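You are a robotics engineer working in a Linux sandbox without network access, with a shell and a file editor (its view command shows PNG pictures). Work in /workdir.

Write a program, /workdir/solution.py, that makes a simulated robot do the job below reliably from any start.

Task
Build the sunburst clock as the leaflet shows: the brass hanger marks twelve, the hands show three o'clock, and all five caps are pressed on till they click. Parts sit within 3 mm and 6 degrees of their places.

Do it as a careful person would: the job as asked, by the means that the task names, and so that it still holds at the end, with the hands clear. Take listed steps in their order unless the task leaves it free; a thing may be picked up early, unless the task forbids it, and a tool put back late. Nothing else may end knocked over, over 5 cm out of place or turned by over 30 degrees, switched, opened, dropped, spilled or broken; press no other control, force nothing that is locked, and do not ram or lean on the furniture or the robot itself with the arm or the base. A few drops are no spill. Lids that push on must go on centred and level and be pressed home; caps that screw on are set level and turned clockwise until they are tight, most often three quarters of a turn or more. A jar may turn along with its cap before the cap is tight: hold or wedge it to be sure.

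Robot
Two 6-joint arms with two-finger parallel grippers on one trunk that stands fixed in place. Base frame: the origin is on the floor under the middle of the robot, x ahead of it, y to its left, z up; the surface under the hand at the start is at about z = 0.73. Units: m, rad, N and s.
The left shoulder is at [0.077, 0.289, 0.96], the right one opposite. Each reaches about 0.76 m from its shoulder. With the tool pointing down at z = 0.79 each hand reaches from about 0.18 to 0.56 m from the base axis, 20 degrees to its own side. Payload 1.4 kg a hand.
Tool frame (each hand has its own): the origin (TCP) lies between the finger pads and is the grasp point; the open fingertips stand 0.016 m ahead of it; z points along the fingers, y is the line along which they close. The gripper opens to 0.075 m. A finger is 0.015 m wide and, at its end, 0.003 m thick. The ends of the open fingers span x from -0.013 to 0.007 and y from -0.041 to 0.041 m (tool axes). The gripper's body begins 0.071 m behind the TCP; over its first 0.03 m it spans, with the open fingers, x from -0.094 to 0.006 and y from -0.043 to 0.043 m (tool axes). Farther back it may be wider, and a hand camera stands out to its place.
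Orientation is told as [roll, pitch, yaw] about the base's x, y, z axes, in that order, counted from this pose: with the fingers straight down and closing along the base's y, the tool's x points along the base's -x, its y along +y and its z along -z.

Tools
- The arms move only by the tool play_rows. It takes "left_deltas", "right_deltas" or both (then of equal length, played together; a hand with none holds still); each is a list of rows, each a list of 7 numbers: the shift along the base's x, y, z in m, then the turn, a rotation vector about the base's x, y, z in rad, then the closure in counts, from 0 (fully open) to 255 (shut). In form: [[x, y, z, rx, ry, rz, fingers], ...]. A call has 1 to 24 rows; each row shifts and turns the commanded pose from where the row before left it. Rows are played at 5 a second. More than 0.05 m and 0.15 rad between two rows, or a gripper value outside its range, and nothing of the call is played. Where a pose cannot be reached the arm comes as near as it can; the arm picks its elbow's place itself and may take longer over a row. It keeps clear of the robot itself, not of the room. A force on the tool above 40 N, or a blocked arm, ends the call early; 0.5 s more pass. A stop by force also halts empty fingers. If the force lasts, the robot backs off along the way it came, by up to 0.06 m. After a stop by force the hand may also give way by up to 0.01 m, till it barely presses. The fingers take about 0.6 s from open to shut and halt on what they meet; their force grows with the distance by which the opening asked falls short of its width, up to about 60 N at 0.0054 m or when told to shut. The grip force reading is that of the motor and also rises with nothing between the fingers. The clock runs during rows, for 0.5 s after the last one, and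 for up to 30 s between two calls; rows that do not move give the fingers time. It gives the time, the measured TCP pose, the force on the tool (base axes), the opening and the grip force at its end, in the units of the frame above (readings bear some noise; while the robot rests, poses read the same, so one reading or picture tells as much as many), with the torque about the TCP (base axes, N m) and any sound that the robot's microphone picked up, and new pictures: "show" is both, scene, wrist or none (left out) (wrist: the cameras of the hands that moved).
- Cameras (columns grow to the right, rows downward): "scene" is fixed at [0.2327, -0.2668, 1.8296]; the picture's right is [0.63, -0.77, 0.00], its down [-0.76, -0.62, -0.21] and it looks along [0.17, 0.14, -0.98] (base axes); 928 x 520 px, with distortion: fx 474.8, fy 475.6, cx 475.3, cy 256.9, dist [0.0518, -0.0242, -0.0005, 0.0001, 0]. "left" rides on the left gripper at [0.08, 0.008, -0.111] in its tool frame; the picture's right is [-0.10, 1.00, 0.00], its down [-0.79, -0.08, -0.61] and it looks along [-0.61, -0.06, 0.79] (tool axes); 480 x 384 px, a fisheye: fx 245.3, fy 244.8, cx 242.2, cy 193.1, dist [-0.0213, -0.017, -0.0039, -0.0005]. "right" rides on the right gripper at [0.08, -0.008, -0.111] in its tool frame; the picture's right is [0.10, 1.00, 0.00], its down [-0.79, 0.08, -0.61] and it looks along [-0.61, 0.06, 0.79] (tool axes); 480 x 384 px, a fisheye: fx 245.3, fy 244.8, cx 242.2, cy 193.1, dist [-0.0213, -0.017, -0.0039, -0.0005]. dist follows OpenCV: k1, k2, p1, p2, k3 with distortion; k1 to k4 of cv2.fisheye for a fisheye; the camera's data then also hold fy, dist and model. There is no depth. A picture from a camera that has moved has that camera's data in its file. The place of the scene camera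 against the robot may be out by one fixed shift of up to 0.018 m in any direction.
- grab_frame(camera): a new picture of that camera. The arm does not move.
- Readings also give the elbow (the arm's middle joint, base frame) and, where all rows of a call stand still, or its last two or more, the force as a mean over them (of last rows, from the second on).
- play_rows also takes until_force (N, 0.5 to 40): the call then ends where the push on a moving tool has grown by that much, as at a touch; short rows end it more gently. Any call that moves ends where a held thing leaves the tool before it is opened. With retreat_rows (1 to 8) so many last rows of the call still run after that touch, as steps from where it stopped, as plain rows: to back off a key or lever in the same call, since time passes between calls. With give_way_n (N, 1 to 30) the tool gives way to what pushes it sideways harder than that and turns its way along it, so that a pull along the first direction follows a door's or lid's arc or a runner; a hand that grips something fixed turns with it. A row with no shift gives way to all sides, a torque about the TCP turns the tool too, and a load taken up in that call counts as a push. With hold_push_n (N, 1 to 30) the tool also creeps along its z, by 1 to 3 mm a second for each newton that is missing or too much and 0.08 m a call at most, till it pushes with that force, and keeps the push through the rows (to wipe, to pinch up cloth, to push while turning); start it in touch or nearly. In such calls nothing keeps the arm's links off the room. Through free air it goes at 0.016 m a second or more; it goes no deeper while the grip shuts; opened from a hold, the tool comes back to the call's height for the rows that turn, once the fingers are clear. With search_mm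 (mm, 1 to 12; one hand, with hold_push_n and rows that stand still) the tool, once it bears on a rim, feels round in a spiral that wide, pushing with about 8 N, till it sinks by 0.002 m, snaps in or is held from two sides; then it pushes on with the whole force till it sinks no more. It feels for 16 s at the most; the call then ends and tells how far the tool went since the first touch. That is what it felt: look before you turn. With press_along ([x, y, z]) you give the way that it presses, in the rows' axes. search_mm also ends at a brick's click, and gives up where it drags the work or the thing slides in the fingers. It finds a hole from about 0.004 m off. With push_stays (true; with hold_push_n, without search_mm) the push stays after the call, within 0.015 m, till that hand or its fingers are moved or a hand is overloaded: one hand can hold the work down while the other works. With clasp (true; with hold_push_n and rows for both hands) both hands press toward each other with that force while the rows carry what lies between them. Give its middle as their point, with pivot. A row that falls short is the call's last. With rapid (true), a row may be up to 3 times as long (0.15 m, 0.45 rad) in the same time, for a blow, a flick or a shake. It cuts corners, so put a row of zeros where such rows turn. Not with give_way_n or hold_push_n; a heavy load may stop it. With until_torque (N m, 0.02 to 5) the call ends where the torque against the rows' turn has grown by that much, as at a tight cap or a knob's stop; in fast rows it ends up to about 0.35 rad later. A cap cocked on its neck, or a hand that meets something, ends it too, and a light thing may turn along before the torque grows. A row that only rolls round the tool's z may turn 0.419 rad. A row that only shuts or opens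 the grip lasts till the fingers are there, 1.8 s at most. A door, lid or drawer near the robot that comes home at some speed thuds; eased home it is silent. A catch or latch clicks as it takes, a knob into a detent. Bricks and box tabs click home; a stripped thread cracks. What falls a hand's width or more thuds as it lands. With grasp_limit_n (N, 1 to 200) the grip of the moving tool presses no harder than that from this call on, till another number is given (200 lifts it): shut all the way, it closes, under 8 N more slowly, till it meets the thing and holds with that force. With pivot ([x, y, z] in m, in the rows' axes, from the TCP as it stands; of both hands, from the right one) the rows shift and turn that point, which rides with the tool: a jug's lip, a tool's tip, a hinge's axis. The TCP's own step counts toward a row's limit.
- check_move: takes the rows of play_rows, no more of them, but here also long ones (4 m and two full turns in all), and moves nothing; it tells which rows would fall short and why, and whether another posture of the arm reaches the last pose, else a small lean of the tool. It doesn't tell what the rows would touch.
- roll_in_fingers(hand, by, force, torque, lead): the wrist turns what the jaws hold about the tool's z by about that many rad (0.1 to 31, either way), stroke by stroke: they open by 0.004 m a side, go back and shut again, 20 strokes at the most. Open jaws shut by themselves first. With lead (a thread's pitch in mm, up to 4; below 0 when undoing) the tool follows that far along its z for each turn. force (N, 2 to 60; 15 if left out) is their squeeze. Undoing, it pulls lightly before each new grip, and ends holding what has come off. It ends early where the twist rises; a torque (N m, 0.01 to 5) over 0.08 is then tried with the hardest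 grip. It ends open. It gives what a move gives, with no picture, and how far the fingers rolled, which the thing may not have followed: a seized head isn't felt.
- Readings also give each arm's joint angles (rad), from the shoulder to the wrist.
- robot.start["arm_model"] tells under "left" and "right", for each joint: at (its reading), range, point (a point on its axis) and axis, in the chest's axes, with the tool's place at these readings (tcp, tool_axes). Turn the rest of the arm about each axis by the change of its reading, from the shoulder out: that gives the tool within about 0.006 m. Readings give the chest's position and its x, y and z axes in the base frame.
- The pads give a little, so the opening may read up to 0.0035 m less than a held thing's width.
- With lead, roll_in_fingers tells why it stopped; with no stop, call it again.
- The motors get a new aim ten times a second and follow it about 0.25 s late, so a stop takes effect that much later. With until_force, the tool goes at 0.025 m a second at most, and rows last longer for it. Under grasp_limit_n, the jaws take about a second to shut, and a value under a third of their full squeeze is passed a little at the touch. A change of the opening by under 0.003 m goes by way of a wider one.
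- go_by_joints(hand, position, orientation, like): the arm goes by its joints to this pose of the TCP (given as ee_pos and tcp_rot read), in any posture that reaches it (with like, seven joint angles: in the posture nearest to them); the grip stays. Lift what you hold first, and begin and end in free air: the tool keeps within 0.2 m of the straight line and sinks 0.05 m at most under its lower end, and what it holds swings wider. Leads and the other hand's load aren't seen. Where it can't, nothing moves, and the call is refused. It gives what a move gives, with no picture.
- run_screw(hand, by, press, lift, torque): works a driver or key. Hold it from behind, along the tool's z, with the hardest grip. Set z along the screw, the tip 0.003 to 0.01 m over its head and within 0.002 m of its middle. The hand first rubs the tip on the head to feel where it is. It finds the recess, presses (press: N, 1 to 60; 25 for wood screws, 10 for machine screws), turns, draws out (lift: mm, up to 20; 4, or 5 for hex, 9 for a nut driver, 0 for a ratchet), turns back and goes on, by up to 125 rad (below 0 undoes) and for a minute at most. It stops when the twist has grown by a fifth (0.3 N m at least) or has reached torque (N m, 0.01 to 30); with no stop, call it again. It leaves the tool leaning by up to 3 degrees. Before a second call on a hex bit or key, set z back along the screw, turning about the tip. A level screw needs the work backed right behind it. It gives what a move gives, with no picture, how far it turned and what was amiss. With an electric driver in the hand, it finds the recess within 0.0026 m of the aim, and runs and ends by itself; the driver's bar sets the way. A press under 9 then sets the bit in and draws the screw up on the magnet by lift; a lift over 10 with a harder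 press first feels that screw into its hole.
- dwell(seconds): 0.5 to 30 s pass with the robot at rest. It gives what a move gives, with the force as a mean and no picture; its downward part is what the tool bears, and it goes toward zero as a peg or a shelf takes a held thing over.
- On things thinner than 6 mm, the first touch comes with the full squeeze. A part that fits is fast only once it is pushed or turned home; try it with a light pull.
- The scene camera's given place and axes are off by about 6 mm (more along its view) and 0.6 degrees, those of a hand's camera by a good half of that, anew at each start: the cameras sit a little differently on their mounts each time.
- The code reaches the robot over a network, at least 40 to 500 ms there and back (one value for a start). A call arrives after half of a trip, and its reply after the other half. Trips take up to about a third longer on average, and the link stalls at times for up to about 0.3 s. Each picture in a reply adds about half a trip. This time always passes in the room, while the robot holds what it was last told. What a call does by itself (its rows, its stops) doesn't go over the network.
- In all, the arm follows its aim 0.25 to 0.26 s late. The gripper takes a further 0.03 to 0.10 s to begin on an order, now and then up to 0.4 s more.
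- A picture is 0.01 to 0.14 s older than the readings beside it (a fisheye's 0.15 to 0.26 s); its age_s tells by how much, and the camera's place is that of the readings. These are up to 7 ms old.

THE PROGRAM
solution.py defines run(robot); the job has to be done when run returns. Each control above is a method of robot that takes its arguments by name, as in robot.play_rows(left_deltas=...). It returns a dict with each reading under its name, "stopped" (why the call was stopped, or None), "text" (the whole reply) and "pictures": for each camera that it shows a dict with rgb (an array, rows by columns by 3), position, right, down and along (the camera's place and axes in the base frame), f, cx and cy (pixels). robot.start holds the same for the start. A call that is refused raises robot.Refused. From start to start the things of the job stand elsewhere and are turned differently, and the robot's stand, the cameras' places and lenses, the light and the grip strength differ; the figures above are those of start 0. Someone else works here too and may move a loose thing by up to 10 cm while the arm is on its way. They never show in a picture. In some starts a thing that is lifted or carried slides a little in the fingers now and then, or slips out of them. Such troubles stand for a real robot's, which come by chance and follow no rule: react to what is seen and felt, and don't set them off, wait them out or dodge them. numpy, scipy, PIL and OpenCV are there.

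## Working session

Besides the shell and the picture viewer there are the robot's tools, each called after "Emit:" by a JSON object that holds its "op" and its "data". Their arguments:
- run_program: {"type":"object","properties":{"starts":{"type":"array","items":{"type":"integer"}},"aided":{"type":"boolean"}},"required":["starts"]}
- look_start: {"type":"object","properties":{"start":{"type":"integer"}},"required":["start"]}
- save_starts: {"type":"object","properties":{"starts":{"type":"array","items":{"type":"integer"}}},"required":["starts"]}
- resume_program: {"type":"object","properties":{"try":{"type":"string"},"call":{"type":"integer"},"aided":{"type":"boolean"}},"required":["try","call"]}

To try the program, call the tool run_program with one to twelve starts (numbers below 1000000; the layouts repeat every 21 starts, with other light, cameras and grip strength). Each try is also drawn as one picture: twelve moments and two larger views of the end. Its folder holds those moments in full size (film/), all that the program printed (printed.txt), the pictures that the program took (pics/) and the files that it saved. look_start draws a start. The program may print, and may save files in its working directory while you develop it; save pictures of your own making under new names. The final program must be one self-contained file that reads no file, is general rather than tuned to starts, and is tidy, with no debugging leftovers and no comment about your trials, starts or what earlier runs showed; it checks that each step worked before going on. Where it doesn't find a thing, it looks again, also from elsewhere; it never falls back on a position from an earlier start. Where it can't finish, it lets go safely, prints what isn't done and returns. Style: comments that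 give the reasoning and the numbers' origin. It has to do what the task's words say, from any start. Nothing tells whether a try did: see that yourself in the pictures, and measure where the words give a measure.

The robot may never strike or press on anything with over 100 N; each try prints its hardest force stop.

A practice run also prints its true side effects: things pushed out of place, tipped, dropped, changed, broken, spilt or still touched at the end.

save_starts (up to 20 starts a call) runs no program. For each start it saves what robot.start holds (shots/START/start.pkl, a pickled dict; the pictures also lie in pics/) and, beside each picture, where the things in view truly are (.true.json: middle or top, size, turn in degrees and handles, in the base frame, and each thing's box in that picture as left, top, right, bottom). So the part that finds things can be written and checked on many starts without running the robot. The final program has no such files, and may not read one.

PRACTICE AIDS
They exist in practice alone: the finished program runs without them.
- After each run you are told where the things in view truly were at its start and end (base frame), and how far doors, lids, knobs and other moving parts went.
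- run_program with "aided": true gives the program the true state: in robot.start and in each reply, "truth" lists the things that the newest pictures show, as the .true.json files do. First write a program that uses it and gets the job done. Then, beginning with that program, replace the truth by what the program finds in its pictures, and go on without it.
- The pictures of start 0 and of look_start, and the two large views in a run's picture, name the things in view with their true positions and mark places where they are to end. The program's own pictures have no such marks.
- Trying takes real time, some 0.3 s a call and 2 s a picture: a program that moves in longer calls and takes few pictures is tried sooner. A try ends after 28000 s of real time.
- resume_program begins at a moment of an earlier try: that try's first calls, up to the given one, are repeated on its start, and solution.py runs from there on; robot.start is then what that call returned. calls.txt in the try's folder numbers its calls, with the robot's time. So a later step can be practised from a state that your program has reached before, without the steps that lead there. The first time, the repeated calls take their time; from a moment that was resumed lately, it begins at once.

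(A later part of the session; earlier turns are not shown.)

```bash
cd /workdir; cat src/50*.py src/60*.py
```

```text
# ---------------------------------------------------------------- the table top as a map

CELL = 2 * MM
MAP_CORNER = np.array([0.12, -0.88])
MAP = np.stack(np.mgrid[:380, :660], -1) * CELL + MAP_CORNER  # the middle of each cell


def cells(points):
    index = np.clip(((points[..., :2] - MAP_CORNER) / CELL + 0.5).astype(int), 0, np.array(MAP.shape[:2]) - 1)
    return index[..., 0], index[..., 1]


def window(points, margin):
    """The part of the map round some points."""
    low, high = cells(points.min(0) - margin), cells(points.max(0) + margin)
    return slice(low[0], high[0] + 1), slice(low[1], high[1] + 1)


def disc(radius):
    return cv2.getStructuringElement(cv2.MORPH_ELLIPSE, (2 * round(radius / CELL) + 1,) * 2)


def paint(heights, shape, pose):
    """Raises a map of heights to the top of a shape."""
    area = window(apply(pose, np.vstack(shape.solids)), CELL)
    top = shape.moved(pose).top(MAP[area].reshape(-1, 2))
    heights[area] = np.maximum(heights[area], top.reshape(heights[area].shape))


def resting_poses(kind, pose, heights):
    """How a part can lie near a place: on the facet of the ground's hull that is under its middle.

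    Close to a step the middle may be on either side, so the facets 8 mm round it count as well.
    """
    level = shift(*pose[:2, 3]) @ rz(heading(pose))
    ground = np.c_[kind.footprint, heights[cells(apply(level, at_height(kind.footprint, 0)))]]
    planes = ConvexHull(np.vstack([ground, np.r_[kind.middle, 0]])).equations
    planes = planes[planes[:, 2] > 0.5]
    poses = []
    for point in kind.middle + np.vstack([(0, 0), circle(min(8 * MM, kind.radius / 3), 6)]) if len(planes) else []:
        z = -(planes[:, :2] @ point + planes[:, 3]) / planes[:, 2]
        normal, along = planes[z.argmin(), :3], np.cross((0, 1, 0), planes[z.argmin(), :3])
        tilted = shift(*point, z.min())
        tilted[:3, :3] = np.c_[unit(along), np.cross(normal, unit(along)), normal]
        tilted = level @ tilted @ shift(*-point)
        if all(norm(tilted[:3, 2] - other[:3, 2]) > 3 * DEG for other in poses):
            poses.append(tilted)
    return poses


# ---------------------------------------------------------------- finding things

# Tints and their spread, as those of the kinds; shadows spread the brightness.
SURROUNDINGS = {"board": ((0, 0, -0.1), (0.035, 0.03, 0.3)), "table": ((0.17, -0.19, 0.08), (0.03, 0.035, 0.2)),
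                "base": ((0.24, -0.30, 0), (0.04, 0.05, 0.3)), "paper": ((0.06, -0.03, 0.2), (0.035, 0.04, 0.2)),
                "cloth": ((0.2, -0.75, 0.1), (0.05, 0.12, 0.25))}


def likeness(colours):
    """For colours relative to the board's, the probability of each kind's tint and of each of the surroundings."""
    level = np.log(np.maximum(colours, 0) + 0.03).astype(np.float32)
    tint = np.stack([level[..., 0] - level[..., 1], level[..., 2] - level[..., 1], level[..., 1] - 0.03])
    density = {}
    for name, (mean, sigma) in {**SURROUNDINGS, **{kind: kind.tint for kind in KINDS if kind is not MINUTE_HAND}}.items():
        distance = sum(((part - m) / s) ** 2 for part, m, s in zip(tint, mean, sigma))
        density[name] = (1 + distance / 6) ** -4.5 * float(1e-4 / np.prod(sigma))
    total = sum(density.values()) + 2e-4
    density[MINUTE_HAND] = density[HOUR_HAND]
    return {name: value / total for name, value in density.items()}


def mosaic(views, heights):
    """The colours on a surface as seen from above, each cell mostly from the view that is nearest and steepest."""
    colours, total = np.zeros(MAP.shape[:2] + (3,), np.float32), np.full(MAP.shape[:2], 1e-9, np.float32)
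    for view in views:
        area = window(view.pose[None, :3, 3], 0.42)
        points = np.dstack([MAP[area], heights[area]])
        sight, pixels = view.pose[:3, 3] - points, view.project(points)
        steepness = sight[..., 2] / norm(sight)
        weight = view.shows(pixels) * (steepness > 0.45) * steepness ** 8 / norm(sight) ** 4
        colours[area] += weight[..., None] * view.colours(pixels) / view.white
        total[area] += weight
    return colours / total[..., None], total > 1e-6


def match_outline(kind, share, least):
    """Level poses at which a map of a kind's likeness is high inside the kind's outline and low just outside."""
    hints = cv2.blur(share, (3, 3) if kind.radius < 0.02 else (5, 5)) > least
    count, labels = cv2.connectedComponents(cv2.dilate(hints.astype(np.uint8), disc(8 * MM)))
    half = int(kind.radius / CELL) + 5
    turns = [0.0] if kind.is_round else np.arange(0, 360, 10) * DEG
    templates = []
    for turn in turns:
        inside = np.zeros((2 * half + 1,) * 2, np.float32)
        inside[tuple(((kind.footprint - kind.middle) @ rz(turn)[:2, :2].T / CELL + half).round().astype(int).T)] = 1
        ring = cv2.dilate(inside, disc(8 * MM)) - cv2.dilate(inside, disc(2 * MM))
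        templates.append(inside / inside.sum() - ring / ring.sum())
    found = []
    for label in range(1, count):
        blob = labels == label
        if (hints & blob).sum() * CELL ** 2 < 0.2 * len(kind.footprint) * (1.5 * MM) ** 2:
            continue
        area = window(MAP[blob], kind.radius / 2)
        scores = np.array([cv2.filter2D(share[area], -1, template, borderType=cv2.BORDER_REPLICATE)
                           for template in templates]) * blob[area]
        while scores.max() > least:
            turn, i, j = np.unravel_index(scores.argmax(), scores.shape)
            found.append((scores.max(), shift(*MAP[area][i, j]) @ rz(turns[turn]) @ shift(*-kind.middle)))
            scores[:, norm(MAP[area] - MAP[area][i, j]) < max(0.55 * kind.radius, 12 * MM)] = 0
    return found


def outline_of(mask, smallest):
    """The convex hull of the largest patch of a mask, once everything thinner than `smallest` is gone."""
    opened = cv2.morphologyEx(mask.astype(np.uint8), cv2.MORPH_OPEN, disc(smallest / 2))
    count, labels, sizes, _ = cv2.connectedComponentsWithStats(cv2.dilate(opened, disc(smallest)))
    hull = np.zeros(mask.shape, np.uint8)
    if count > 1:
        patch = (labels == 1 + sizes[1:, cv2.CC_STAT_AREA].argmax()) * opened
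        cv2.fillConvexPoly(hull, cv2.convexHull(cv2.findNonZero(patch)), 1)
    return hull > 0


class Part:
    def __init__(self, kind, pose, quality=1.0):
        self.kind, self.pose, self.quality = kind, pose, quality
        self.fitted = False

    @property
    def middle(self):
        return apply(self.pose, np.r_[self.kind.middle, self.kind.height / 2])


class World:
    """What is known of the table top: the fixed things as a map of heights, and the parts."""

    def __init__(self, board):
        self.board = self.clock = board
        self.parts = []
        local = apply(inverse(board), at_height(MAP.reshape(-1, 2), 0)).reshape(MAP.shape[:2] + (3,))
        self.board_depth, self.base_distance = board_depth(local), norm(local[..., :2])
        self.ground = np.where(self.board_depth > 0, BOARD_TOP, TABLE)
        for radius, height in ((BASE_RADIUS, RIM_TOP), (101.1 * MM, FLOOR)):
            self.ground[self.base_distance < radius] = BOARD_TOP + height
        self.fixed, self.in_play = self.ground.copy(), np.ones(MAP.shape[:2], bool)
        self.landmarks = board_shape() + base_shape()

    def white(self, views):
        """The board's colour as one camera sees it; all tints are relative to it."""
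        colours, seen = mosaic(views, self.ground)
        return np.median(colours[seen & (self.board_depth > 0.01) & (self.base_distance > 0.14)], 0)

    def learn_surroundings(self, views):
        """Finds the table's outline, the leaflet, the cloth, and the hanger that marks twelve."""
        colours, seen = mosaic(views, self.ground)
        share = {name: value * seen for name, value in likeness(colours).items()}
        table = outline_of((share["table"] + share[MAPLE] > 0.5) | (self.board_depth > 0), 0.03)
        leaflet = outline_of((share["paper"] > 0.7) & (MAP[..., 0] > self.board[0, 3] + 0.2), 0.012)
        cloth = cv2.morphologyEx((share["cloth"] > 0.5).astype(np.uint8), cv2.MORPH_OPEN, disc(4 * MM))
        cloth = cv2.morphologyEx(cloth, cv2.MORPH_CLOSE, disc(0.025)) > 0
        # The leaflet leans back by 32 degrees from its foot; 1.8 is a little steeper. Cleats ring the base.
        self.fixed += np.minimum(1.8 * CELL * np.cumsum(leaflet, 0), 0.26) + 0.01 * leaflet + 0.03 * cloth
        self.fixed[(self.base_distance > BASE_RADIUS) & (self.base_distance < 0.128)] = BOARD_TOP + 0.011
        turns = np.arange(360) * DEG
        spots = at_height(circle(4 * MM, 8) + (0.122, 0), 0)
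        brass = [share[CAP][cells(apply(self.board @ rz(turn), spots))].sum() for turn in turns]
        turn = turns[np.convolve(np.tile(brass, 3), np.hanning(13), "same")[360:720].argmax()]
        # The hanger tells the hour, and the pins tell the angle.
        pins, prior = pins_shape(), spread([0.7 * MM] * 3, [0.1 * DEG] * 2, 3 * DEG)
        fits = [fit_edges(view, pins, self.board @ rz(turn), prior, [(self.landmarks, self.board)]) for view in views]
        best = sorted(fits, key=lambda fit: -fit.support * fit.count)[:5]
        self.clock = self.board @ rz(turn + np.median([heading(inverse(self.board @ rz(turn)) @ fit.pose) for fit in best]))
        self.landmarks += pins.moved(inverse(self.board) @ self.clock)
        for thing in [base_shape()] + [prism(circle(2.5 * MM, 8), FLOOR, SHORT_PIN if hour % 3 else TALL_PIN)
                                       .moved(hour_frame(hour) @ shift(PIN_CIRCLE)) for hour in range(12)]:
            paint(self.fixed, thing, self.clock)
        hanger = norm(MAP - apply(self.clock, np.array([0.12, 0, 0]))[:2]) < 0.011
        self.in_play = table & ~leaflet & ~cloth & ~hanger & (self.board_depth > -0.22)

    def heights(self, without=()):
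        heights = self.fixed.copy()
        for part in self.parts:
            if part not in without:
                paint(heights, part.kind.shape, part.pose)
        return heights

    def blockers(self, point, without=()):
        """What may hide something at a point."""
        return [(part.kind.shape, part.pose) for part in self.parts if part not in without
                and norm(part.middle - point) < 0.14] + [(self.landmarks, self.board)]

    def clearest(self, views, kind, pose):
        """The views, the best for seeing a part first."""
        def worth(view):
            outline = apply(pose, at_height(kind.footprint[::7], kind.height))
            sight = view.pose[:3, 3] - pose[:3, 3]
            return view.shows(view.project(outline)).mean() ** 3 * sight[2] / norm(sight) ** 3
        return sorted(views, key=worth, reverse=True)

    def locate(self, kind, pose, view, sigma, without=()):
        """The part of a kind that lies near a pose, with a quality from 0 to 1: its edges' support, if its tint is right."""
        ground = self.ground.copy() if self.base_distance[cells(pose[:3, 3])] > 0.16 else self.heights(without)
        blockers = self.blockers(pose[:3, 3], without)
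        for sigma in (sigma, 1.5 * MM):
            prior = spread([sigma] * 2, 1.2 * MM, [1.5 * DEG] * 2, 1e-4 if kind.is_round else sigma / 0.05)
            fit = max((fit_edges(view, kind.shape, lying, prior, blockers) for lying in resting_poses(kind, pose, ground)),
                      key=lambda fit: fit.support, default=Fit(pose, prior, 0.0, 0))
            pose = fit.pose
        return Part(kind, pose, fit.support * min(1.0, self.tinted(kind, pose, view) / 0.5))

    def tinted(self, kind, pose, view):
        """The share of a part's top that has the right tint; in bright light maple is as pale as table or paper."""
        pixels = view.project(apply(pose, np.c_[kind.footprint, kind.shape.top(kind.footprint)][::3]))
        pixels = pixels[view.shows(pixels)]
        if len(pixels) < len(kind.footprint) / 8:
            return 0.0
        share = likeness(view.colours(pixels) / view.white)
        return (share[kind] + (share["table"] + share["paper"]) * (kind is MAPLE) + share["cloth"] * (kind is CAP)).mean()

    def search(self, views, kinds):
        """All parts of some kinds that these views show, apart from the fitted ones; the surest first."""
        colours, seen = mosaic(views, self.ground + 0.011)
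        share = likeness(colours)
        # Maple is told from the table by being brighter than its surroundings.
        brighter = cv2.morphologyEx(np.log(np.maximum(colours[..., 2], 0.03)), cv2.MORPH_TOPHAT, disc(24 * MM))
        share[MAPLE] = (share[MAPLE] + share["table"] + share["paper"]) * np.clip(brighter / 0.25 - 0.2, 0, 1)
        found = []
        for kind in kinds:
            matches = match_outline(kind, (share[kind] * seen * cv2.dilate(self.in_play.astype(np.uint8), disc(4 * MM))).astype(np.float32), 0.3)
            for score, pose in sorted(matches, key=lambda match: -match[0])[:kind.count + 4]:
                pose[2, 3] = self.ground[cells(pose[:3, 3])]
                parts = [self.locate(kind, pose, view, 3 * MM, self.parts) for view in self.clearest(views, kind, pose)[:2]]
                parts[0].score, parts[0].qs = score, [part.quality for part in parts]
                found.append(parts[0])
        return found


# ---------------------------------------------------------------- moving an arm

FULL_WIDTH = 75 * MM


class Arm:
    """One arm. Poses are true ones, as far as the calibration knows them; `q` are joint angles as read."""

    # A joint only starts once its command leads it by this much, so every move is commanded that much further.
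    STICTION = np.array([0.25, 0.8, 0.5, 0.35, 0.3, 0.4]) * DEG

    # Half the play between each motor, where the angle is read, and its link.
    BACKLASH = np.array([0.165, 0.03, 0.02, 0.04, 0.06, 0.03]) * DEG
    STIFFNESS = np.array([75, 75, 70, 12, 9, 9])  # N m / rad, from pressing on the board

    def __init__(self, robot, side):
        self.robot, self.side = robot, side
        self.chain = Chain(robot.start, side)
        self.q = None
        self.take(robot.start)
        picture = robot.start["pictures"][side]
        camera = shift(*picture["position"])
        camera[:3, :3] = Rotation.from_matrix(np.c_[picture["right"], picture["down"], picture["along"]]).as_matrix()
        self.calibration = Calibration(self.chain, inverse(self.reading) @ camera)
        self.command, self.command_known, self.closure = self.reading, False, 0

    def take(self, reply):
        roll, pitch, yaw = reply[self.side + "_tcp_rot"]
        self.reading = shift(*reply[self.side + "_ee_pos"]) @ rz(yaw) @ ry(pitch) @ rx(roll) @ DOWN
        motors = self.chain.joints(self.reading)
        self.q = motors if self.q is None else np.clip(self.q, motors - self.BACKLASH, motors + self.BACKLASH)
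        self.width = reply[self.side + "_width"]
        self.reply = reply

    @property
    def pose(self):
        return self.calibration.tool(self.q)

    def play(self, rows, **options):
        """Plays steps of the commanded pose with the present closure; False if the robot ended them early."""
        rows = np.atleast_2d(rows)
        # A row may be 0.05 m and 0.15 rad long at most.
        pieces = (np.maximum(norm(rows[:, :3]) / 0.049, norm(rows[:, 3:]) / 0.149) + 1).astype(int)
        rows = np.repeat(np.c_[rows / pieces[:, None], np.full(len(rows), self.closure)], pieces, 0)
        for first in range(0, len(rows), 24):
            self.take(self.robot.play_rows(**{self.side + "_deltas": rows[first:first + 24].tolist()}, **options))
            for row in rows[first:first + 24]:
                self.command = nudge(self.command, row[:6])
            if self.reply["stopped"] or "hold_push_n" in options:
                self.command, self.command_known = self.reading, False
            if self.reply["stopped"]:
                return False
        return True

    def regain_command(self):
        """After a stop the commanded pose is unknown; a move by joints to where the tool is sets it anew."""
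        if not self.command_known:
            turn = Rotation.from_matrix((self.reading @ inverse(DOWN))[:3, :3]).as_euler("xyz")
            self.command = self.reading
            self.take(self.robot.go_by_joints(hand=self.side, position=self.reading[:3, 3].tolist(),
                                              orientation=turn.tolist(), like=list(self.reply[self.side + "_joint angles"])))
            self.command_known = True

    def rows_along(self, path, speed):
        """Rows that carry the joints along a dense path, easing in and out, with the lead that stiction needs."""
        poses = self.chain.pose(path)
        steps = difference(poses[1:], poses[:-1])
        # A radian counts as 0.3 m, as in the limits of a row.
        length = np.r_[0, np.cumsum(np.maximum(norm(steps[:, :3]), 0.3 * norm(steps[:, 3:])) + 1e-9)]
        count = int(np.ceil(5 * length[-1] / speed)) + (2 if length[-1] > 4 * MM else 0)
        pace = np.minimum(np.minimum(np.arange(count) + 1, count - np.arange(count)), 3)
        places = length[-1] * np.cumsum(pace) / pace.sum()
        now, before = (np.stack([np.interp(at, length, joint) for joint in path.T], -1) for at in (places, places - 0.02))
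        commands = self.chain.pose(now + (self.STICTION + self.BACKLASH) * np.clip((now - before) / (0.04 * DEG), -1, 1))
        return difference(commands, np.concatenate([self.command[None], commands[:-1]]))

    def line(self, target, pivot=np.eye(4)):
        """Joint path on which a frame that rides with the tool goes straight to its place at the target."""
        start = self.pose @ pivot
        step = difference(target @ pivot, start)
        return self.calibration.joints(np.array([nudge(start, part * step) for part in np.linspace(0, 1, 25)]) @ inverse(pivot))

    def raised(self, T, z):
        """The pose T lifted to the height z, and drawn towards the shoulder as far as the arm's reach asks."""
        inward = np.arange(0, 0.15, 0.005)[:, None] * unit(self.chain.root[:2] - T[:2, 3])
        poses = shift(*inward.T, max(z - T[2, 3], 0)) @ T
        return poses[np.argmax(np.minimum(self.chain.margin(self.calibration.joints(poses)), 0.04))]

    def follow(self, path, speed=0.13, **options):
        rows = self.rows_along(path, speed)
        return self.play(rows if "until_force" in options else np.vstack([rows, np.zeros(6)]), **options)

    def move(self, target, speed=0.08, **options):
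        return self.follow(self.line(target), speed, **options)

    def settle(self, target, tolerance, tries=4):
        """Steps on till the tool is within the tolerance (along x, y and z); sticking joints land 1 mm off at random."""
        for _ in range(tries):
            if (abs(difference(target, self.pose)[:3]) < tolerance).all():
                return True
            self.move(target, 0.03)
        return (abs(difference(target, self.pose)[:3]) < tolerance).all()

    def open(self, width):
        self.closure = round(255 * (1 - min(width / FULL_WIDTH, 1)))
        self.play(np.zeros(6))

    def grip(self, force):
        self.closure = 255
        self.play(np.zeros((2, 6)), grasp_limit_n=force)

    def look(self):
        view = View(self.robot.grab_frame(camera=self.side)["pictures"][self.side], self.q, self.width)
        view.mask_gripper(self.calibration.mount)
        self.calibration.predict(view)
        return view
```

```bash
cd /workdir; for f in exp/build.sh exp/dv.py exp/x0.py exp/rec.py exp/rp.py exp/c2.py exp/d3.py exp/e4.py exp/sh.py; do echo "#### $f"; cat $f; done
```

```text
#### exp/build.sh
#!/bin/bash
# build.sh [extra files]: concatenates src and the extras into solution.py
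cd /workdir; cat src/[0-9]*.py "$@" > solution.py; python3 -c "import ast;ast.parse(open('solution.py').read())"
#### exp/dv.py
import sys,os; sys.path[:0]=['/workdir','/workdir/exp']
from solution import *
import rp,pickle,time
np.set_printoptions(precision=2,suppress=True,linewidth=190)
def reading(d,side):
    r=d[side+'_tcp_rot']; return shift(*d[side+'_ee_pos'])@rz(r[2])@ry(r[1])@rx(r[0])@DOWN
def campose(p):
    u,_,vt=np.linalg.svd(np.array([p['right'],p['down'],p['along']],float).T); T=shift(*p['position']); T[:3,:3]=u@vt; return T
def draw(view,items,sc=3,mask=True,blockers=(),gamma=1):
    im=cv2.resize(np.ascontiguousarray(view.rgb[:,:,::-1]),None,fx=sc,fy=sc,interpolation=cv2.INTER_CUBIC)
    if gamma!=1: im=(255*(im/255.)**gamma).astype(np.uint8)
    if mask:
        m=cv2.resize(view.free.astype(np.uint8),None,fx=sc,fy=sc,interpolation=cv2.INTER_NEAREST)
        im[m!=cv2.erode(m,np.ones((3,3)))]=(255,0,255)
    for sh,T in items:
        for u in view.outline(sh,T,blockers)[1]: cv2.circle(im,tuple(np.round(((u+.5)*sc-.5)*8).astype(int).tolist()),7,(0,255,0),-1,cv2.LINE_AA,3)
    return im
def crop(im,view,point,half,sc):
    u=(view.project(np.array(point))*sc).astype(int); im=cv2.copyMakeBorder(im,half,half,half,half,0); u=np.clip(u,0,[im.shape[1]-2*half,im.shape[0]-2*half])
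    return im[u[1]:u[1]+2*half,u[0]:u[0]+2*half].copy()
def sheet(name,ims,cols):
    ims=list(ims)
    while len(ims)%cols: ims.append(ims[0]*0)
    cv2.imwrite('/workdir/view/'+name+'.png',np.vstack([np.hstack(ims[i:i+cols]) for i in range(0,len(ims),cols)]))
def label(im,t):
    cv2.putText(im,str(t),(4,14),0,.5,(0,0,0),3); cv2.putText(im,str(t),(4,14),0,.5,(0,255,255),1); return im
exec(open('/workdir/exp/x0.py').read()) if 'setup' not in globals() else None
np.set_printoptions(precision=2,suppress=True,linewidth=190)
def views(folder,side='right',n0=6):
    L=rp.load('/workdir/runs/'+folder); st=L[0][2]
    class Rb: start=st
    R=Arm(Rb,side); cal=R.calibration; V=[]; last=st; way=np.zeros(6); prev=R.q
    for i,(n,k,r) in enumerate(L):
        if isinstance(r,str): continue
        if n=='grab_frame':
            if side not in r['pictures']: continue
            v=View(r['pictures'][side],R.q,R.width); v.i=i; v.way=way; V.append(v); v.truth=r.get('truth')
        elif side+'_ee_pos' in r: R.take(r); way=np.clip(way+(R.q-prev)/(.12*DEG),-1,1); prev=R.q
    cal.learn_mount(V[:n0])
    for v in V: v.mask_gripper(cal.mount)
    s=int(folder.split('start')[-1])%21; d={10:(0,-.1),12:(0,-.05),18:(-.05,-.1)}.get(s,(0,0)); board=shift(.463+d[0],-.19+d[1],BOARD_TOP)
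    rough_calibration(cal,V[:n0],board)
    for p in range(2):
        cal.covariance=cal.basis@cal.basis.T; F=[cal.learn(v,LM,board,[(LM,board)]) for v in V[:n0]]
    for v in V[n0:]: cal.predict(v)
    return L,R,V,board
def ortho(v,T,xr,yr,res):
    x,y=np.meshgrid(np.arange(*xr,res),np.arange(*yr,res)); P=apply(T,np.stack([x,y,0*x],-1).reshape(-1,3)*MM)
    return v.colours(v.project(P).reshape(x.shape+(2,))).clip(0,255).astype(np.uint8)[:,:,::-1].copy()
#### exp/x0.py

# ---- experiment helpers
import os,pickle,sys
np.set_printoptions(precision=1,suppress=True,linewidth=200)
START=int(os.getcwd().split('start')[-1]) if 'start' in os.getcwd() else -1
LOGF=open('log.txt','w') if START>=0 else sys.stdout
def say(*a): print(*a,file=LOGF,flush=True)
SC=np.r_[[1e3]*3,[1/DEG]*3]
def polar(arm,az,r,z,lean,roll,side=0):
    m=1 if arm.side=='right' else -1
    return shift(*arm.chain.root[:2])@rz(m*az*DEG)@shift(r,0,.73+z)@ry(-lean*DEG)@rx(m*side*DEG)@rz(m*roll*DEG)@DOWN
def swing(arm,T):
    q=arm.calibration.joints(T); assert arm.chain.margin(q)>0,q
    arm.follow(np.linspace(arm.q,q,40))
def up(arm,z=.88):
    T=arm.pose.copy()
    if T[2,3]<z-.005: arm.move(arm.raised(T,z),.1)
    arm.regain_command()
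def goto(arm,T,z=.88):
    up(arm,z); H=arm.raised(T,z); swing(arm,H)
    if H[2,3]>T[2,3]: arm.move(T)
LM=board_shape()+base_shape()+pins_shape(); BASE=base_shape()+pins_shape()
WEDGE=wedge_shape(); PAD=WEDGE+bore(3.0,13.05)
def pinch(x,y,z,yaw,lean,side=0,width=0):
    return shift(x,y,z+6.1*MM*abs(np.sin(lean))+(width/2+.002)*abs(np.sin(side)))@rz(yaw)@rx(side)@ry(-lean)@DOWN@shift(-MM,0,-FINGER_TIP)
def setup(robot):
    R,L=Arm(robot,'right'),Arm(robot,'left'); R.regain_command(); L.regain_command()
    swing(L,polar(L,-35,.28,.22,0,0)); V=[]
    for p in [(-30,.30,.17,0,0),(5,.24,.17,-5,0),(-15,.48,.15,25,50),(22,.36,.19,12,0),(25,.40,.17,12,60),(25,.44,.13,10,-50,15)]:
        swing(R,polar(R,*p)); V.append(R.look())
    cal=R.calibration; cal.learn_mount(V)
    for v in V: v.mask_gripper(cal.mount)
    d={10:(0,-.1),12:(0,-.05),18:(-.05,-.1)}.get(START%21,(0,0)); board=shift(.463+d[0],-.19+d[1],BOARD_TOP)
    rough_calibration(cal,V,board)
    for p in range(2):
        cal.covariance=cal.basis@cal.basis.T; F=[cal.learn(v,LM,board,[(LM,board)]) for v in V]
    say('cal',cal.errors[3:9]/DEG,[f and round(f.support,2) for f in F])
    return R,L,board
def truths():
    import json,glob
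    out={}
    for f in glob.glob(f'/workdir/shots/{START%21}/pics/*.true.json'):
        j=json.load(open(f))
        if isinstance(j,dict): j=[v for v in j.values() if isinstance(v,list)][0]
        for t in j: out[(t['name'],tuple(t['centre']))]=t
    return list(out.values())
def wedge_pose(t): return shift(*t['centre'])@rz(t['yaw']*DEG)@shift(22*MM,0,-7*MM)
def near(robot,name,p):
    c=[t for t in robot.truth or [] if name in t['name']]
    return min(c,key=lambda t:norm(np.array(t['centre'])-p)) if c else None
def snap(view,name,items=(),point=None,half=110,sc=3):
    im=cv2.resize(np.ascontiguousarray(view.rgb[:,:,::-1]),None,fx=sc,fy=sc,interpolation=cv2.INTER_CUBIC)
    for sh,T,bl in items:
        for u in view.outline(sh,T,bl)[1]: cv2.circle(im,tuple(np.round(((u+.5)*sc-.5)*8).astype(int).tolist()),6,(0,255,0),-1,cv2.LINE_AA,3)
    u=np.clip((view.project(np.array(point))*sc).astype(int),half*sc,[im.shape[1]-half*sc,im.shape[0]-half*sc]); h=half*sc
    cv2.imwrite(name+'.png',im[u[1]-h:u[1]+h,u[0]-h:u[0]+h])
#### exp/rec.py


# ---- development only: records every call and reply so that a run can be replayed offline
class Recorder:
    def __init__(self, robot):
        import pickle
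        self._robot, self._file, self._dump = robot, open('log.pkl', 'wb'), pickle.dump
        self.Refused, self.start = robot.Refused, robot.start
        self.truth = robot.start.get('truth'); self.calls = 0; self.clock = 0
        self._save('start', {}, robot.start)

    def _save(self, name, kw, reply):
        if isinstance(reply, dict):
            reply = dict(reply)
            reply['pictures'] = {k: dict(p, rgb=int(p['rgb'].sum())) for k, p in (reply.get('pictures') or {}).items()}
        self._dump((name, kw, reply), self._file); self._file.flush()

    def __getattr__(self, name):
        def call(**kw):
            self.calls += 1
            try:
                reply = getattr(self._robot, name)(**kw)
            except self.Refused as e:
                self._save(name, kw, str(e)); raise
            self._save(name, kw, reply)
            self.truth = reply.get('truth') or self.truth; self.clock = reply.get('clock', self.clock)
            return reply
        return call


_run = run


def run(robot):
    import time
    cv2.setNumThreads(1)
    try:
        _run(Recorder(robot))
    finally:
        print('cpu %.0f' % time.process_time())
#### exp/rp.py
import pickle,glob,cv2,numpy as np,os
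def load(folder,pictures=True):
    L=[]; f=open(folder+'/log.pkl','rb')
    while True:
        try: L.append(pickle.load(f))
        except EOFError: break
    if pictures:
        files=sorted(glob.glob(folder+'/pics/*.png')); by={}
        for n in files:
            im=cv2.imread(n)[:,:,::-1].copy(); by[int(im.sum())]=(im,n)
        for _,_,r in L:
            if isinstance(r,dict):
                for p in r['pictures'].values(): p['rgb'],p['file']=by.get(p['rgb'],(None,None))
    return L
class End(BaseException): pass
class Replay:
    class Refused(Exception): pass
    def __init__(s,folder):
        s.L=load(folder); s.start=s.L[0][2]; s.calls=0; s.truth=s.start.get('truth'); s.clock=0
    def __getattr__(s,name):
        def call(**kw):
            s.calls+=1
            if s.calls>=len(s.L): raise End('log ends')
            n,k,r=s.L[s.calls]
            if n!=name or ('show' in k)!=('show' in kw): raise End(f'call {s.calls}: {name} {list(kw)} but log has {n} {list(k)}')
            if isinstance(r,str): raise s.Refused(r)
            s.truth=r.get('truth') or s.truth; s.clock=r.get('clock',s.clock)
            return r
        return call
#### exp/c2.py
from dv import *
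OUT={}
LM0=board_shape()+base_shape()
for s in (2,4,5,7,10,12,16,18,19):
    L=rp.load(f'/workdir/runs/007_start{s}'); st=L[0][2]; board=None; OUT[s]={}
    class Rb: start=st
    for side in('right','left'):
        A=Arm(Rb,side); cal=A.calibration; V=[]
        for _,_,r in L[1:]:
            A.take(r)
            if side in r['pictures']: V.append(View(r['pictures'][side],A.q,A.width))
        cal.learn_mount(V[:7])
        for v in V: v.mask_gripper(cal.mount)
        board=rough_calibration(cal,V,board)
        for p in range(2):
            cal.covariance=cal.basis@cal.basis.T
            F=[cal.learn(v,LM0,board,[(LM0,board)]) for v in V]
        print(s,side,'sup',np.array([f.support if f else 0 for f in F]).round(1),'dev',np.array([norm(difference(v.pose@inverse(cal.mount),cal.tool(v.q))[:3])*1e3 for v in V]).round(1))
        OUT[s][side]=(cal,V)
    OUT[s]['board']=board; OUT[s]['truth']=list({tuple(t['centre']):t for _,_,r in L for t in r.get('truth') or []}.values())
pickle.dump(OUT,open('c1.pkl','wb'))
#### exp/d3.py
from dv import *
OUT=pickle.load(open('c1.pkl','rb')); ims=[]; SH={10:(0,-.1),12:(0,-.05),18:(-.05,-.1)}
for s in map(int,sys.argv[1:]):
    o=OUT[s]; W=World(o['board']); VV=[]; t=time.process_time()
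    for side in('right','left'):
        V=o[side][1]; VV+=V
        for v in V: v.white=1
        w=W.white(V)
        for v in V: v.white=w
    W.learn_surroundings(VV); t1=time.process_time(); F=W.search(VV,KINDS); print(s,'clock %.2f'%(heading(inverse(W.board)@W.clock)/DEG),'t %.1f %.1f'%(t1-t,time.process_time()-t1))
    M=shift(.463,-.19,BOARD_TOP)@shift(*SH.get(s,(0,0)))@inverse(W.board)
    for k in KINDS:
        txt=''
        for p in F:
            if p.kind is not k: continue
            c=apply(M@p.pose,np.array([{HOUR_HAND:.013,MINUTE_HAND:.0225}.get(k,-.022*k.is_wedge),0,k.height/2])); T=[t for t in o['truth'] if k.name.split()[0] in t['name'] and norm(c-t['centre'])<.012]
            txt+=' %s%d:%d/%d'%('*' if T else '',p.score*100,p.qs[0]*100,p.qs[1]*100)
            if T:
                e=norm(c-T[0]['centre'])*1e3; dy=0 if k.is_round else wrap(heading(M@p.pose)-T[0]['yaw']*DEG)/DEG; dt=slope(p.pose)/DEG-T[0]['tilt']%180
                if e>2.5 or abs(dy)>2 or abs(dt)>3: txt+='(%.0f,%.0f,%.0f)'%(e,dy,dt)
        print('  ',k.name[:4],txt)
#### exp/e4.py

def readpose(d,side):
    r=d[side+'_tcp_rot']; return shift(*d[side+'_ee_pos'])@rz(r[2])@ry(r[1])@rx(r[0])@DOWN
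class A:
    def __init__(s,robot,side):
        s.r=robot;s.side=side;s.k=Chain(robot.start,side);s.cmd=readpose(robot.start,side);s.grip=0
    def play(s,poses,**kw):
        rows=[]
        for T in poses: rows.append(difference(T,s.cmd).tolist()+[s.grip]); s.cmd=T
        while rows:
            d=s.r.play_rows(**{s.side+'_deltas':rows[:24]},**(kw if len(rows)<=24 else {})); rows=rows[24:]
            if d['stopped']: print(d['stopped'])
        return d
    def to(s,T,hold=2,**kw):
        q=s.k.joints(T); assert s.k.margin(q)>0,q
        q0=s.k.joints(s.cmd)
        for n in range(1,200):
            P=s.k.pose(q0+np.linspace(0,1,n+1)[:,None]*(q-q0)); D=difference(P[1:],P[:-1])
            if norm(D[:,:3]).max()<.048 and norm(D[:,3:]).max()<.148: break
        return s.play(list(P[1:])+[P[-1]]*hold,**kw)
    def polar(s,az,r,z,lean,roll,side=0):
        m=1 if s.side=='right' else -1
        return shift(*s.k.root[:2])@rz(m*az*DEG)@shift(r,0,.73+z)@ry(-lean*DEG)@rx(m*side*DEG)@rz(m*roll*DEG)@DOWN
RIGHT=[(22,.36,.19,12,0),(25,.40,.17,12,60),(42,.44,.17,15,80),(40,.27,.17,0,25),(5,.24,.17,-5,0),(-30,.24,.17,-5,0),(-62,.26,.17,0,-25),
  (-62,.45,.17,15,-70),(-42,.49,.16,22,-60),(-20,.50,.15,25,-50),(-12,.50,.15,25,50),(8,.50,.15,25,60),(25,.44,.13,10,-50,15)]
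LEFT=[(40,.38,.19,15,0),(50,.42,.17,15,45),(52,.46,.15,20,-30,-12),(30,.50,.15,25,-50),(18,.50,.15,25,55),(-5,.47,.17,20,55),(-5,.27,.17,0,0),(30,.24,.17,-5,0)]
def run(robot):
    R=A(robot,'right');L=A(robot,'left')
    L.to(L.polar(-35,.28,.22,0,0),hold=0)
    for p in RIGHT: R.to(R.polar(*p),show='wrist')
    R.to(R.polar(-40,.28,.22,0,0),hold=0)
    for p in LEFT: L.to(L.polar(*p),show='wrist')
#### exp/sh.py
import sys,cv2,numpy as np
f=sys.argv[1]; cols=int(sys.argv[2]); sc=float(sys.argv[3]); ims=[]
for n in sys.argv[4:]:
    im=cv2.imread(f'/workdir/runs/{f}/{n}.png' if f!='-' else n)
    if im is None: continue
    im=cv2.resize(im,None,fx=sc,fy=sc,interpolation=cv2.INTER_AREA); n=n[-24:]
    cv2.putText(im,n,(4,14),0,.5,(0,0,0),3); cv2.putText(im,n,(4,14),0,.5,(0,255,255),1); ims.append(im)
while len(ims)%cols: ims.append(ims[0]*0)
cv2.imwrite('/workdir/view/m.png',np.vstack([np.hstack(ims[i:i+cols]) for i in range(0,len(ims),cols)]))
```

View /workdir/start0/pics/000_scene.png

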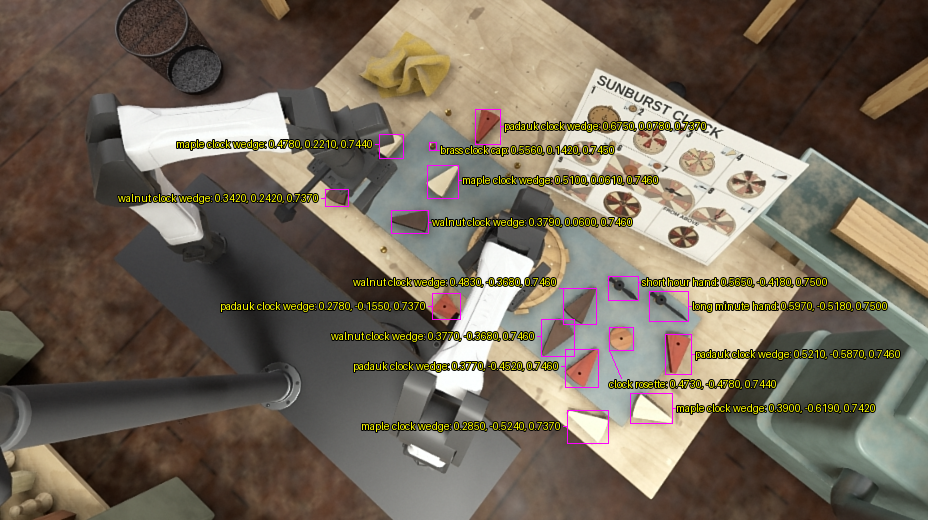

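```bash
cd /workdir; cat exp/x2.py; cat exp/a3.py; cat exp/a4.py; ls runs/011_start5 runs/011_start5/pics; cat runs/011_start5/log.txt | head -40
```

```text
def run(robot):
    R,L,board=setup(robot); cal=R.calibration; ok=lambda T:R.chain.margin(cal.joints(shift(z=np.array([0,.04]))@T)).min()>.04
    rng=np.random.default_rng(START); TR=truths()
    goto(R,shift(.43,-.19,.84)@rz(.3)@ry(-.1)@DOWN); q0=R.q
    for i in range(16):
        d=rng.choice([-1,1],6)*rng.uniform(.4,.8,6)*DEG; R.follow(np.linspace(R.q,R.q+d,5),.03); R.look()
    # close-ups
    for t in TR:
        if 'wedge' in t['name']: continue
        c=t['centre']; az=np.arctan2(c[1]+.3,c[0]-.06); k=0
        for yaw,z in ((0,.03),(1.2,.03),(-1.2,.02)):
            for lean in (0,10,20,30,40):
                T=shift(c[0],c[1],c[2]+z+.016)@rz(az)@ry(-lean*DEG)@rz(yaw)@DOWN@shift(-.015)
                if ok(T) and (lean<=20 or yaw==0): goto(R,T,.85); v=R.look(); snap(v,t['name'].split()[-1]+t['name'][0]+str(k),[],c,60,5); k+=1; break
    # stiffness
    up(R); R.grip(20); spots=[(x,y) for x in (.37,.42,.47) for y in (-.02,.02,-.36,-.42,-.48)]
    x,y=max(spots,key=lambda s:min(norm(np.array(t['centre'][:2])-s) for t in TR)); az=np.arctan2(y+.3,x-.06)
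    T=pinch(x,y,BOARD_TOP,az,5*DEG); goto(R,shift(z=.015)@T); R.move(T,.03)
    for d in [(0,0,-10),(0,0,-10),(0,0,-15),(15,0,0),(-30,0,0),(15,15,0),(0,-30,0),(0,15,0)]:
        d=np.array(d)*MM; R.play(np.vstack([np.tile(np.r_[d/4,0,0,0],(4,1)),np.zeros((5,6))]))
        D=R.chain.joints(R.command)-R.q; say('stiff',d*1e3,'D',(D/DEG).round(2).tolist(),'F',R.reply['right_mean force'],R.reply['right_torque'],'pose',difference(R.pose,T)*SC)
    R.move(shift(z=.03)@T,.05)
    # top drag
    W=[t for t in TR if 'wedge' in t['name'] and t['tilt']==0]
    for lean,push in ((5,10),(40,10),(40,25)):
        def spot(t):
            c=t['centre']; az=np.arctan2(c[1]+.3,c[0]-.06); return shift(0,0,0)@pinch(*apply(wedge_pose(t),np.array([-.014,0,WEDGE_THICK])),az,lean*DEG),az
        C=[t for t in W if ok(spot(t)[0]) and norm(np.array(t['centre'][:2])-(.06,-.3))>.33+lean*.003 and t['centre'][1]<-.33]
        if not C: continue
        t=C[0]; W.remove(t); T,az=spot(t); goto(R,shift(z=.015)@T); R.move(T,.03); R.play([[0,0,-push*MM/2,0,0,0]]*2+[[0]*6]*3); R.look(); p0=R.pose
        a=near(robot,t['name'],np.array(t['centre'])); say('drag lean',lean,push,t['centre'],t['yaw'],'pressed',a['centre'],a['yaw'],'F',R.reply['right_mean force'],difference(R.pose,T)*SC)
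        for i in range(2):
            R.play([[-.005*np.cos(az),-.005*np.sin(az),0,0,0,0]]*5+[[0]*6]*3); R.look(); a=near(robot,t['name'],np.array(a['centre']))
            say('   moved',(np.array(a['centre'])-t['centre'])*1e3,a['yaw'],'tool',difference(R.pose,p0)*SC,'F',R.reply['right_mean force'])
        R.move(shift(z=.03)@R.pose,.05)
    up(R,.9)
from dv import *
def jac(ch,q,p): 
    return difference(ch.pose(q+1e-6*np.eye(6))@p,ch.pose(q)@p).T*1e6
ims=[];ST=[]
for f in ('011_start5','011_start9'):
    L,R,V,board=views(f); cal=R.calibration; E=[]
    for v in V[6:22]:
        c=shift(*board[:3,3]); ft=fit_edges(v,LM,board,spread([4*MM]*3,[1*DEG]*3),(10,7,4,2.5,2),[(LM,board)]); P=board@inverse(ft.pose)@v.pose
        E.append(cal.joints(P@inverse(cal.mount))-v.q)
    E=np.array(E)/DEG; W=np.array([v.way for v in V[6:22]])
    print('backlash',np.array([-np.polyfit(W[:,j],E[:,j],1)[0] for j in range(6)]),'std',E.std(0),'res',np.array([(E[:,j]-np.polyval(np.polyfit(W[:,j],E[:,j],1),W[:,j])).std() for j in range(6)]))
    cmd=None; D=[]
    for n,k,r in L[1:]:
        if isinstance(r,str): continue
        if n=='go_by_joints' and k['hand']=='right':
            o=k['orientation']; cmd=shift(*k['position'])@rz(o[2])@ry(o[1])@rx(o[0])@DOWN
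        elif n=='play_rows' and 'right_deltas' in k:
            for row in k['right_deltas']: cmd=nudge(cmd,np.array(row[:6]))
            q=R.chain.joints(reading(r,'right')); d=R.chain.joints(cmd)-q
            if 'right_mean force' in r and r['right_mean force'][2]>7: ST.append((d,jac(R.chain,q,shift(.004,0,.016))[:3],np.array(r['right_mean force'])))
            if V[5].i+3<L.index((n,k,r)) if 0 else False: pass
    for v in V[22:]:
        for t in v.truth:
            if 'hand' in t['name'] and norm(v.project(np.array(t['centre']))-(240,130))<90 and norm(v.pose[:3,3]-t['centre'])<.21:
                T=shift(t['centre'][0],t['centre'][1],.748)@rz(t['yaw']*DEG); im=ortho(v,T,(-60,60),(-20,20),.15); im=(255*(im/255.)**.6).astype(np.uint8)
                for x in range(-60,61,10): cv2.line(im,(int((x+60)/.15),0),(int((x+60)/.15),12),(0,0,255))
                for y in range(-20,21,5): cv2.line(im,(0,int((y+20)/.15)),(12,int((y+20)/.15)),(0,0,255))
                ims.append(label(im,t['name']+str(t['size'])))
def f(x):
    K=np.exp(x[:4])[[0,0,1,2,3,3]]; out=[]
    for d,J,F in ST:
        w=1/np.array([.35,1.1,.7,.08,.08,.08]); A=J.T*w[:,None]; b=K*d*w; Fx=np.linalg.lstsq(A,b,rcond=None)[0]; out+=[*(A@Fx-b),(Fx[2]+F[2])/2]
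    return np.array(out)
r=least_squares(f,np.log([80,80,10,10])); print(np.exp(r.x),r.fun.reshape(-1,7).std(0))
K=np.exp(r.x)[[0,0,1,2,3,3]]
for d,J,F in ST[-12:]: w=1/np.array([.35,1.1,.7,.08,.08,.08]); print(-np.linalg.lstsq(J.T*w[:,None],K*d*w,rcond=None)[0],F)
sheet('m',ims[:8],2)
from dv import *
VS,P,TR,CAL=pickle.load(open('ba.pkl','rb')); SH={10:(0,-.1),12:(0,-.05),18:(-.05,-.1)}
out={}
def feat(c): c=np.asarray(c,float); return np.r_[chroma(c),np.log(c[1]+4)]
rng=np.random.default_rng(0)
BC={}
for v in VS:
    b=np.array([.463,-.19,.739])+np.r_[SH.get(v.s,(0,0)),0]
    pts=b+np.c_[rng.uniform(-.13,.15,900),rng.uniform(-.39,.39,900),np.zeros(900)]; pts=pts[(norm(pts-b)>.14)&(norm(pts-v.pose[:3,3])<.45)]; u=v.project(pts); u=u[v.shows(u)]
    if len(u)>30: v.board=np.median(v.colours(u),0); BC.setdefault((v.s,v.side),[]).append(feat(v.board))
for k,a in BC.items(): a=np.array(a); print(k,np.median(a,0),a.std(0),end=';  ' if k[1]=='right' else '\n')
for v in VS:
    ref=np.median(BC[v.s,v.side],0); b=np.array([.463,-.19,.739])+np.r_[SH.get(v.s,(0,0)),0]
    items=[]
    for t in TR[v.s]:
        n=t['name']; c=np.array(t['centre'])
        if t['tilt']>3 and 'cap' not in n: continue
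        if 'wedge' in n: pts=apply(wedge_pose(t),np.c_[rng.uniform(-.035,.015,40),rng.uniform(-.008,.008,40),np.full(40,.013)])
        elif 'rosette' in n: pts=c+np.c_[circle(.014,20),np.full(20,.005)]
        elif 'hand' in n: pts=c+(0,.013 if 'hour' in n else .0225,.004)+np.c_[circle(.007,20),np.zeros(20)]
        else: pts=c+np.c_[circle(.003,20),np.zeros(20)]
        items.append((n.split()[0] if 'wedge' in n else n.split()[-1],pts))
    items+=[('table',np.c_[rng.uniform(-.2,-.15,50),rng.uniform(-.3,.3,50),np.full(50,-.009)]+b),('base',b+np.c_[circle(.05,30),np.full(30,.021)])]
    for n,pts in items:
        u=v.project(pts); k=v.shows(u)&(norm(pts-v.pose[:3,3])<.4)
        if k.mean()>(.9 if n!='table' else .3): out.setdefault(n,[]).append(feat(np.median(v.colours(u[k]),0))-ref)
for n,a in out.items():
    a=np.array(a); print(n,len(a),'r/g',np.percentile(a[:,0],[2,20,50,80,98]),'b/g',np.percentile(a[:,1],[2,20,50,80,98]),'lum',np.percentile(a[:,2],[2,20,50,80,98]))
runs/011_start5:
calls.txt
capb0.png
film
film.png
handl0.png
hands0.png
hands1.png
hands2.png
log.pkl
log.txt
pics
printed.txt
rosettec0.png
rosettec1.png
rosettec2.png
solution.py

runs/011_start5/pics:
000_left.json
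000_left.png
000_right.json
000_right.png
000_scene.json
000_scene.png
006_right.json
006_right.png
009_right.json
009_right.png
011_right.json
011_right.png
014_right.json
014_right.png
016_right.json
016_right.png
021_right.json
021_right.png
027_right.json
027_right.png
030_right.json
030_right.png
032_right.json
032_right.png
035_right.json
035_right.png
037_right.json
037_right.png
039_right.json
039_right.png
042_right.json
042_right.png
044_right.json
044_right.png
047_right.json
047_right.png
049_right.json
049_right.png
052_right.json
052_right.png
054_right.json
054_right.png
057_right.json
057_right.png
059_right.json
059_right.png
062_right.json
062_right.png
064_right.json
064_right.png
070_right.json
070_right.png
075_right.json
075_right.png
082_right.json
082_right.png
088_right.json
088_right.png
093_right.json
093_right.png
099_right.json
099_right.png
104_right.json
104_right.png
111_right.json
111_right.png
cal [ 0.1  1.   0.6 -3.9  0.   1.2] [np.float64(0.7), np.float64(0.65), np.float64(0.68), np.float64(0.72), np.float64(0.69), np.float64(0.65)]
stiff [  0.   0. -10.] D [-0.09, 2.26, 1.11, -2.88, -0.38, 0.54] F [-2.76, -2.69, 8.8] [0.08, -0.05, 0.03] pose [-0.8 -0.7  3.4 -0.4  0.3  0.2]
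stiff [  0.   0. -10.] D [-0.1, 3.58, 1.09, -4.18, -0.38, 0.52] F [-4.34, -4.04, 12.62] [0.03, -0.07, 0.02] pose [-1.1 -0.8  3.2 -0.4  0.3  0.2]
stiff [  0.   0. -15.] D [0.03, 5.37, 1.36, -6.41, -0.28, 0.43] F [-5.64, -4.98, 18.81] [0.04, -0.13, 0.11] pose [-0.7 -1.2  2.6 -0.4  0.5 -0. ]
stiff [15.  0.  0.] D [-0.56, 4.84, 1.66, -8.74, 0.69, -0.45] F [-7.04, -3.82, 18.77] [0.0, -0.17, -0.04] pose [ 1.9 -1.8  2.3 -1.3  3.  -0.3]
stiff [-30.   0.   0.] D [0.86, 4.79, 3.09, -6.18, -0.81, 1.14] F [3.2, -0.28, 19.42] [0.0, 0.12, 0.09] pose [-2.9 -0.1  3.2  0.1 -0.9 -0.2]
stiff [15. 15.  0.] D [0.82, 5.01, 1.49, -8.42, -1.12, 1.1] F [-4.12, -7.14, 18.92] [0.1, -0.02, 0.07] pose [-1.6  1.5  2.6 -2.4  1.6 -0.2]
stiff [  0. -30.   0.] D [-0.72, 4.79, 2.95, -6.2, 0.85, -0.61] F [0.36, 3.5, 18.9] [-0.06, 0.04, -0.07] pose [ 0.5 -3.4  3.   1.2  0.3 -0.2]
stiff [ 0. 15.  0.] D [0.35, 5.18, 1.71, -6.74, 0.81, 0.58] F [-4.13, -4.87, 19.16] [0.08, -0.04, 0.06] pose [-0.9 -0.6  2.7  0.3  1.3 -0.1]
```

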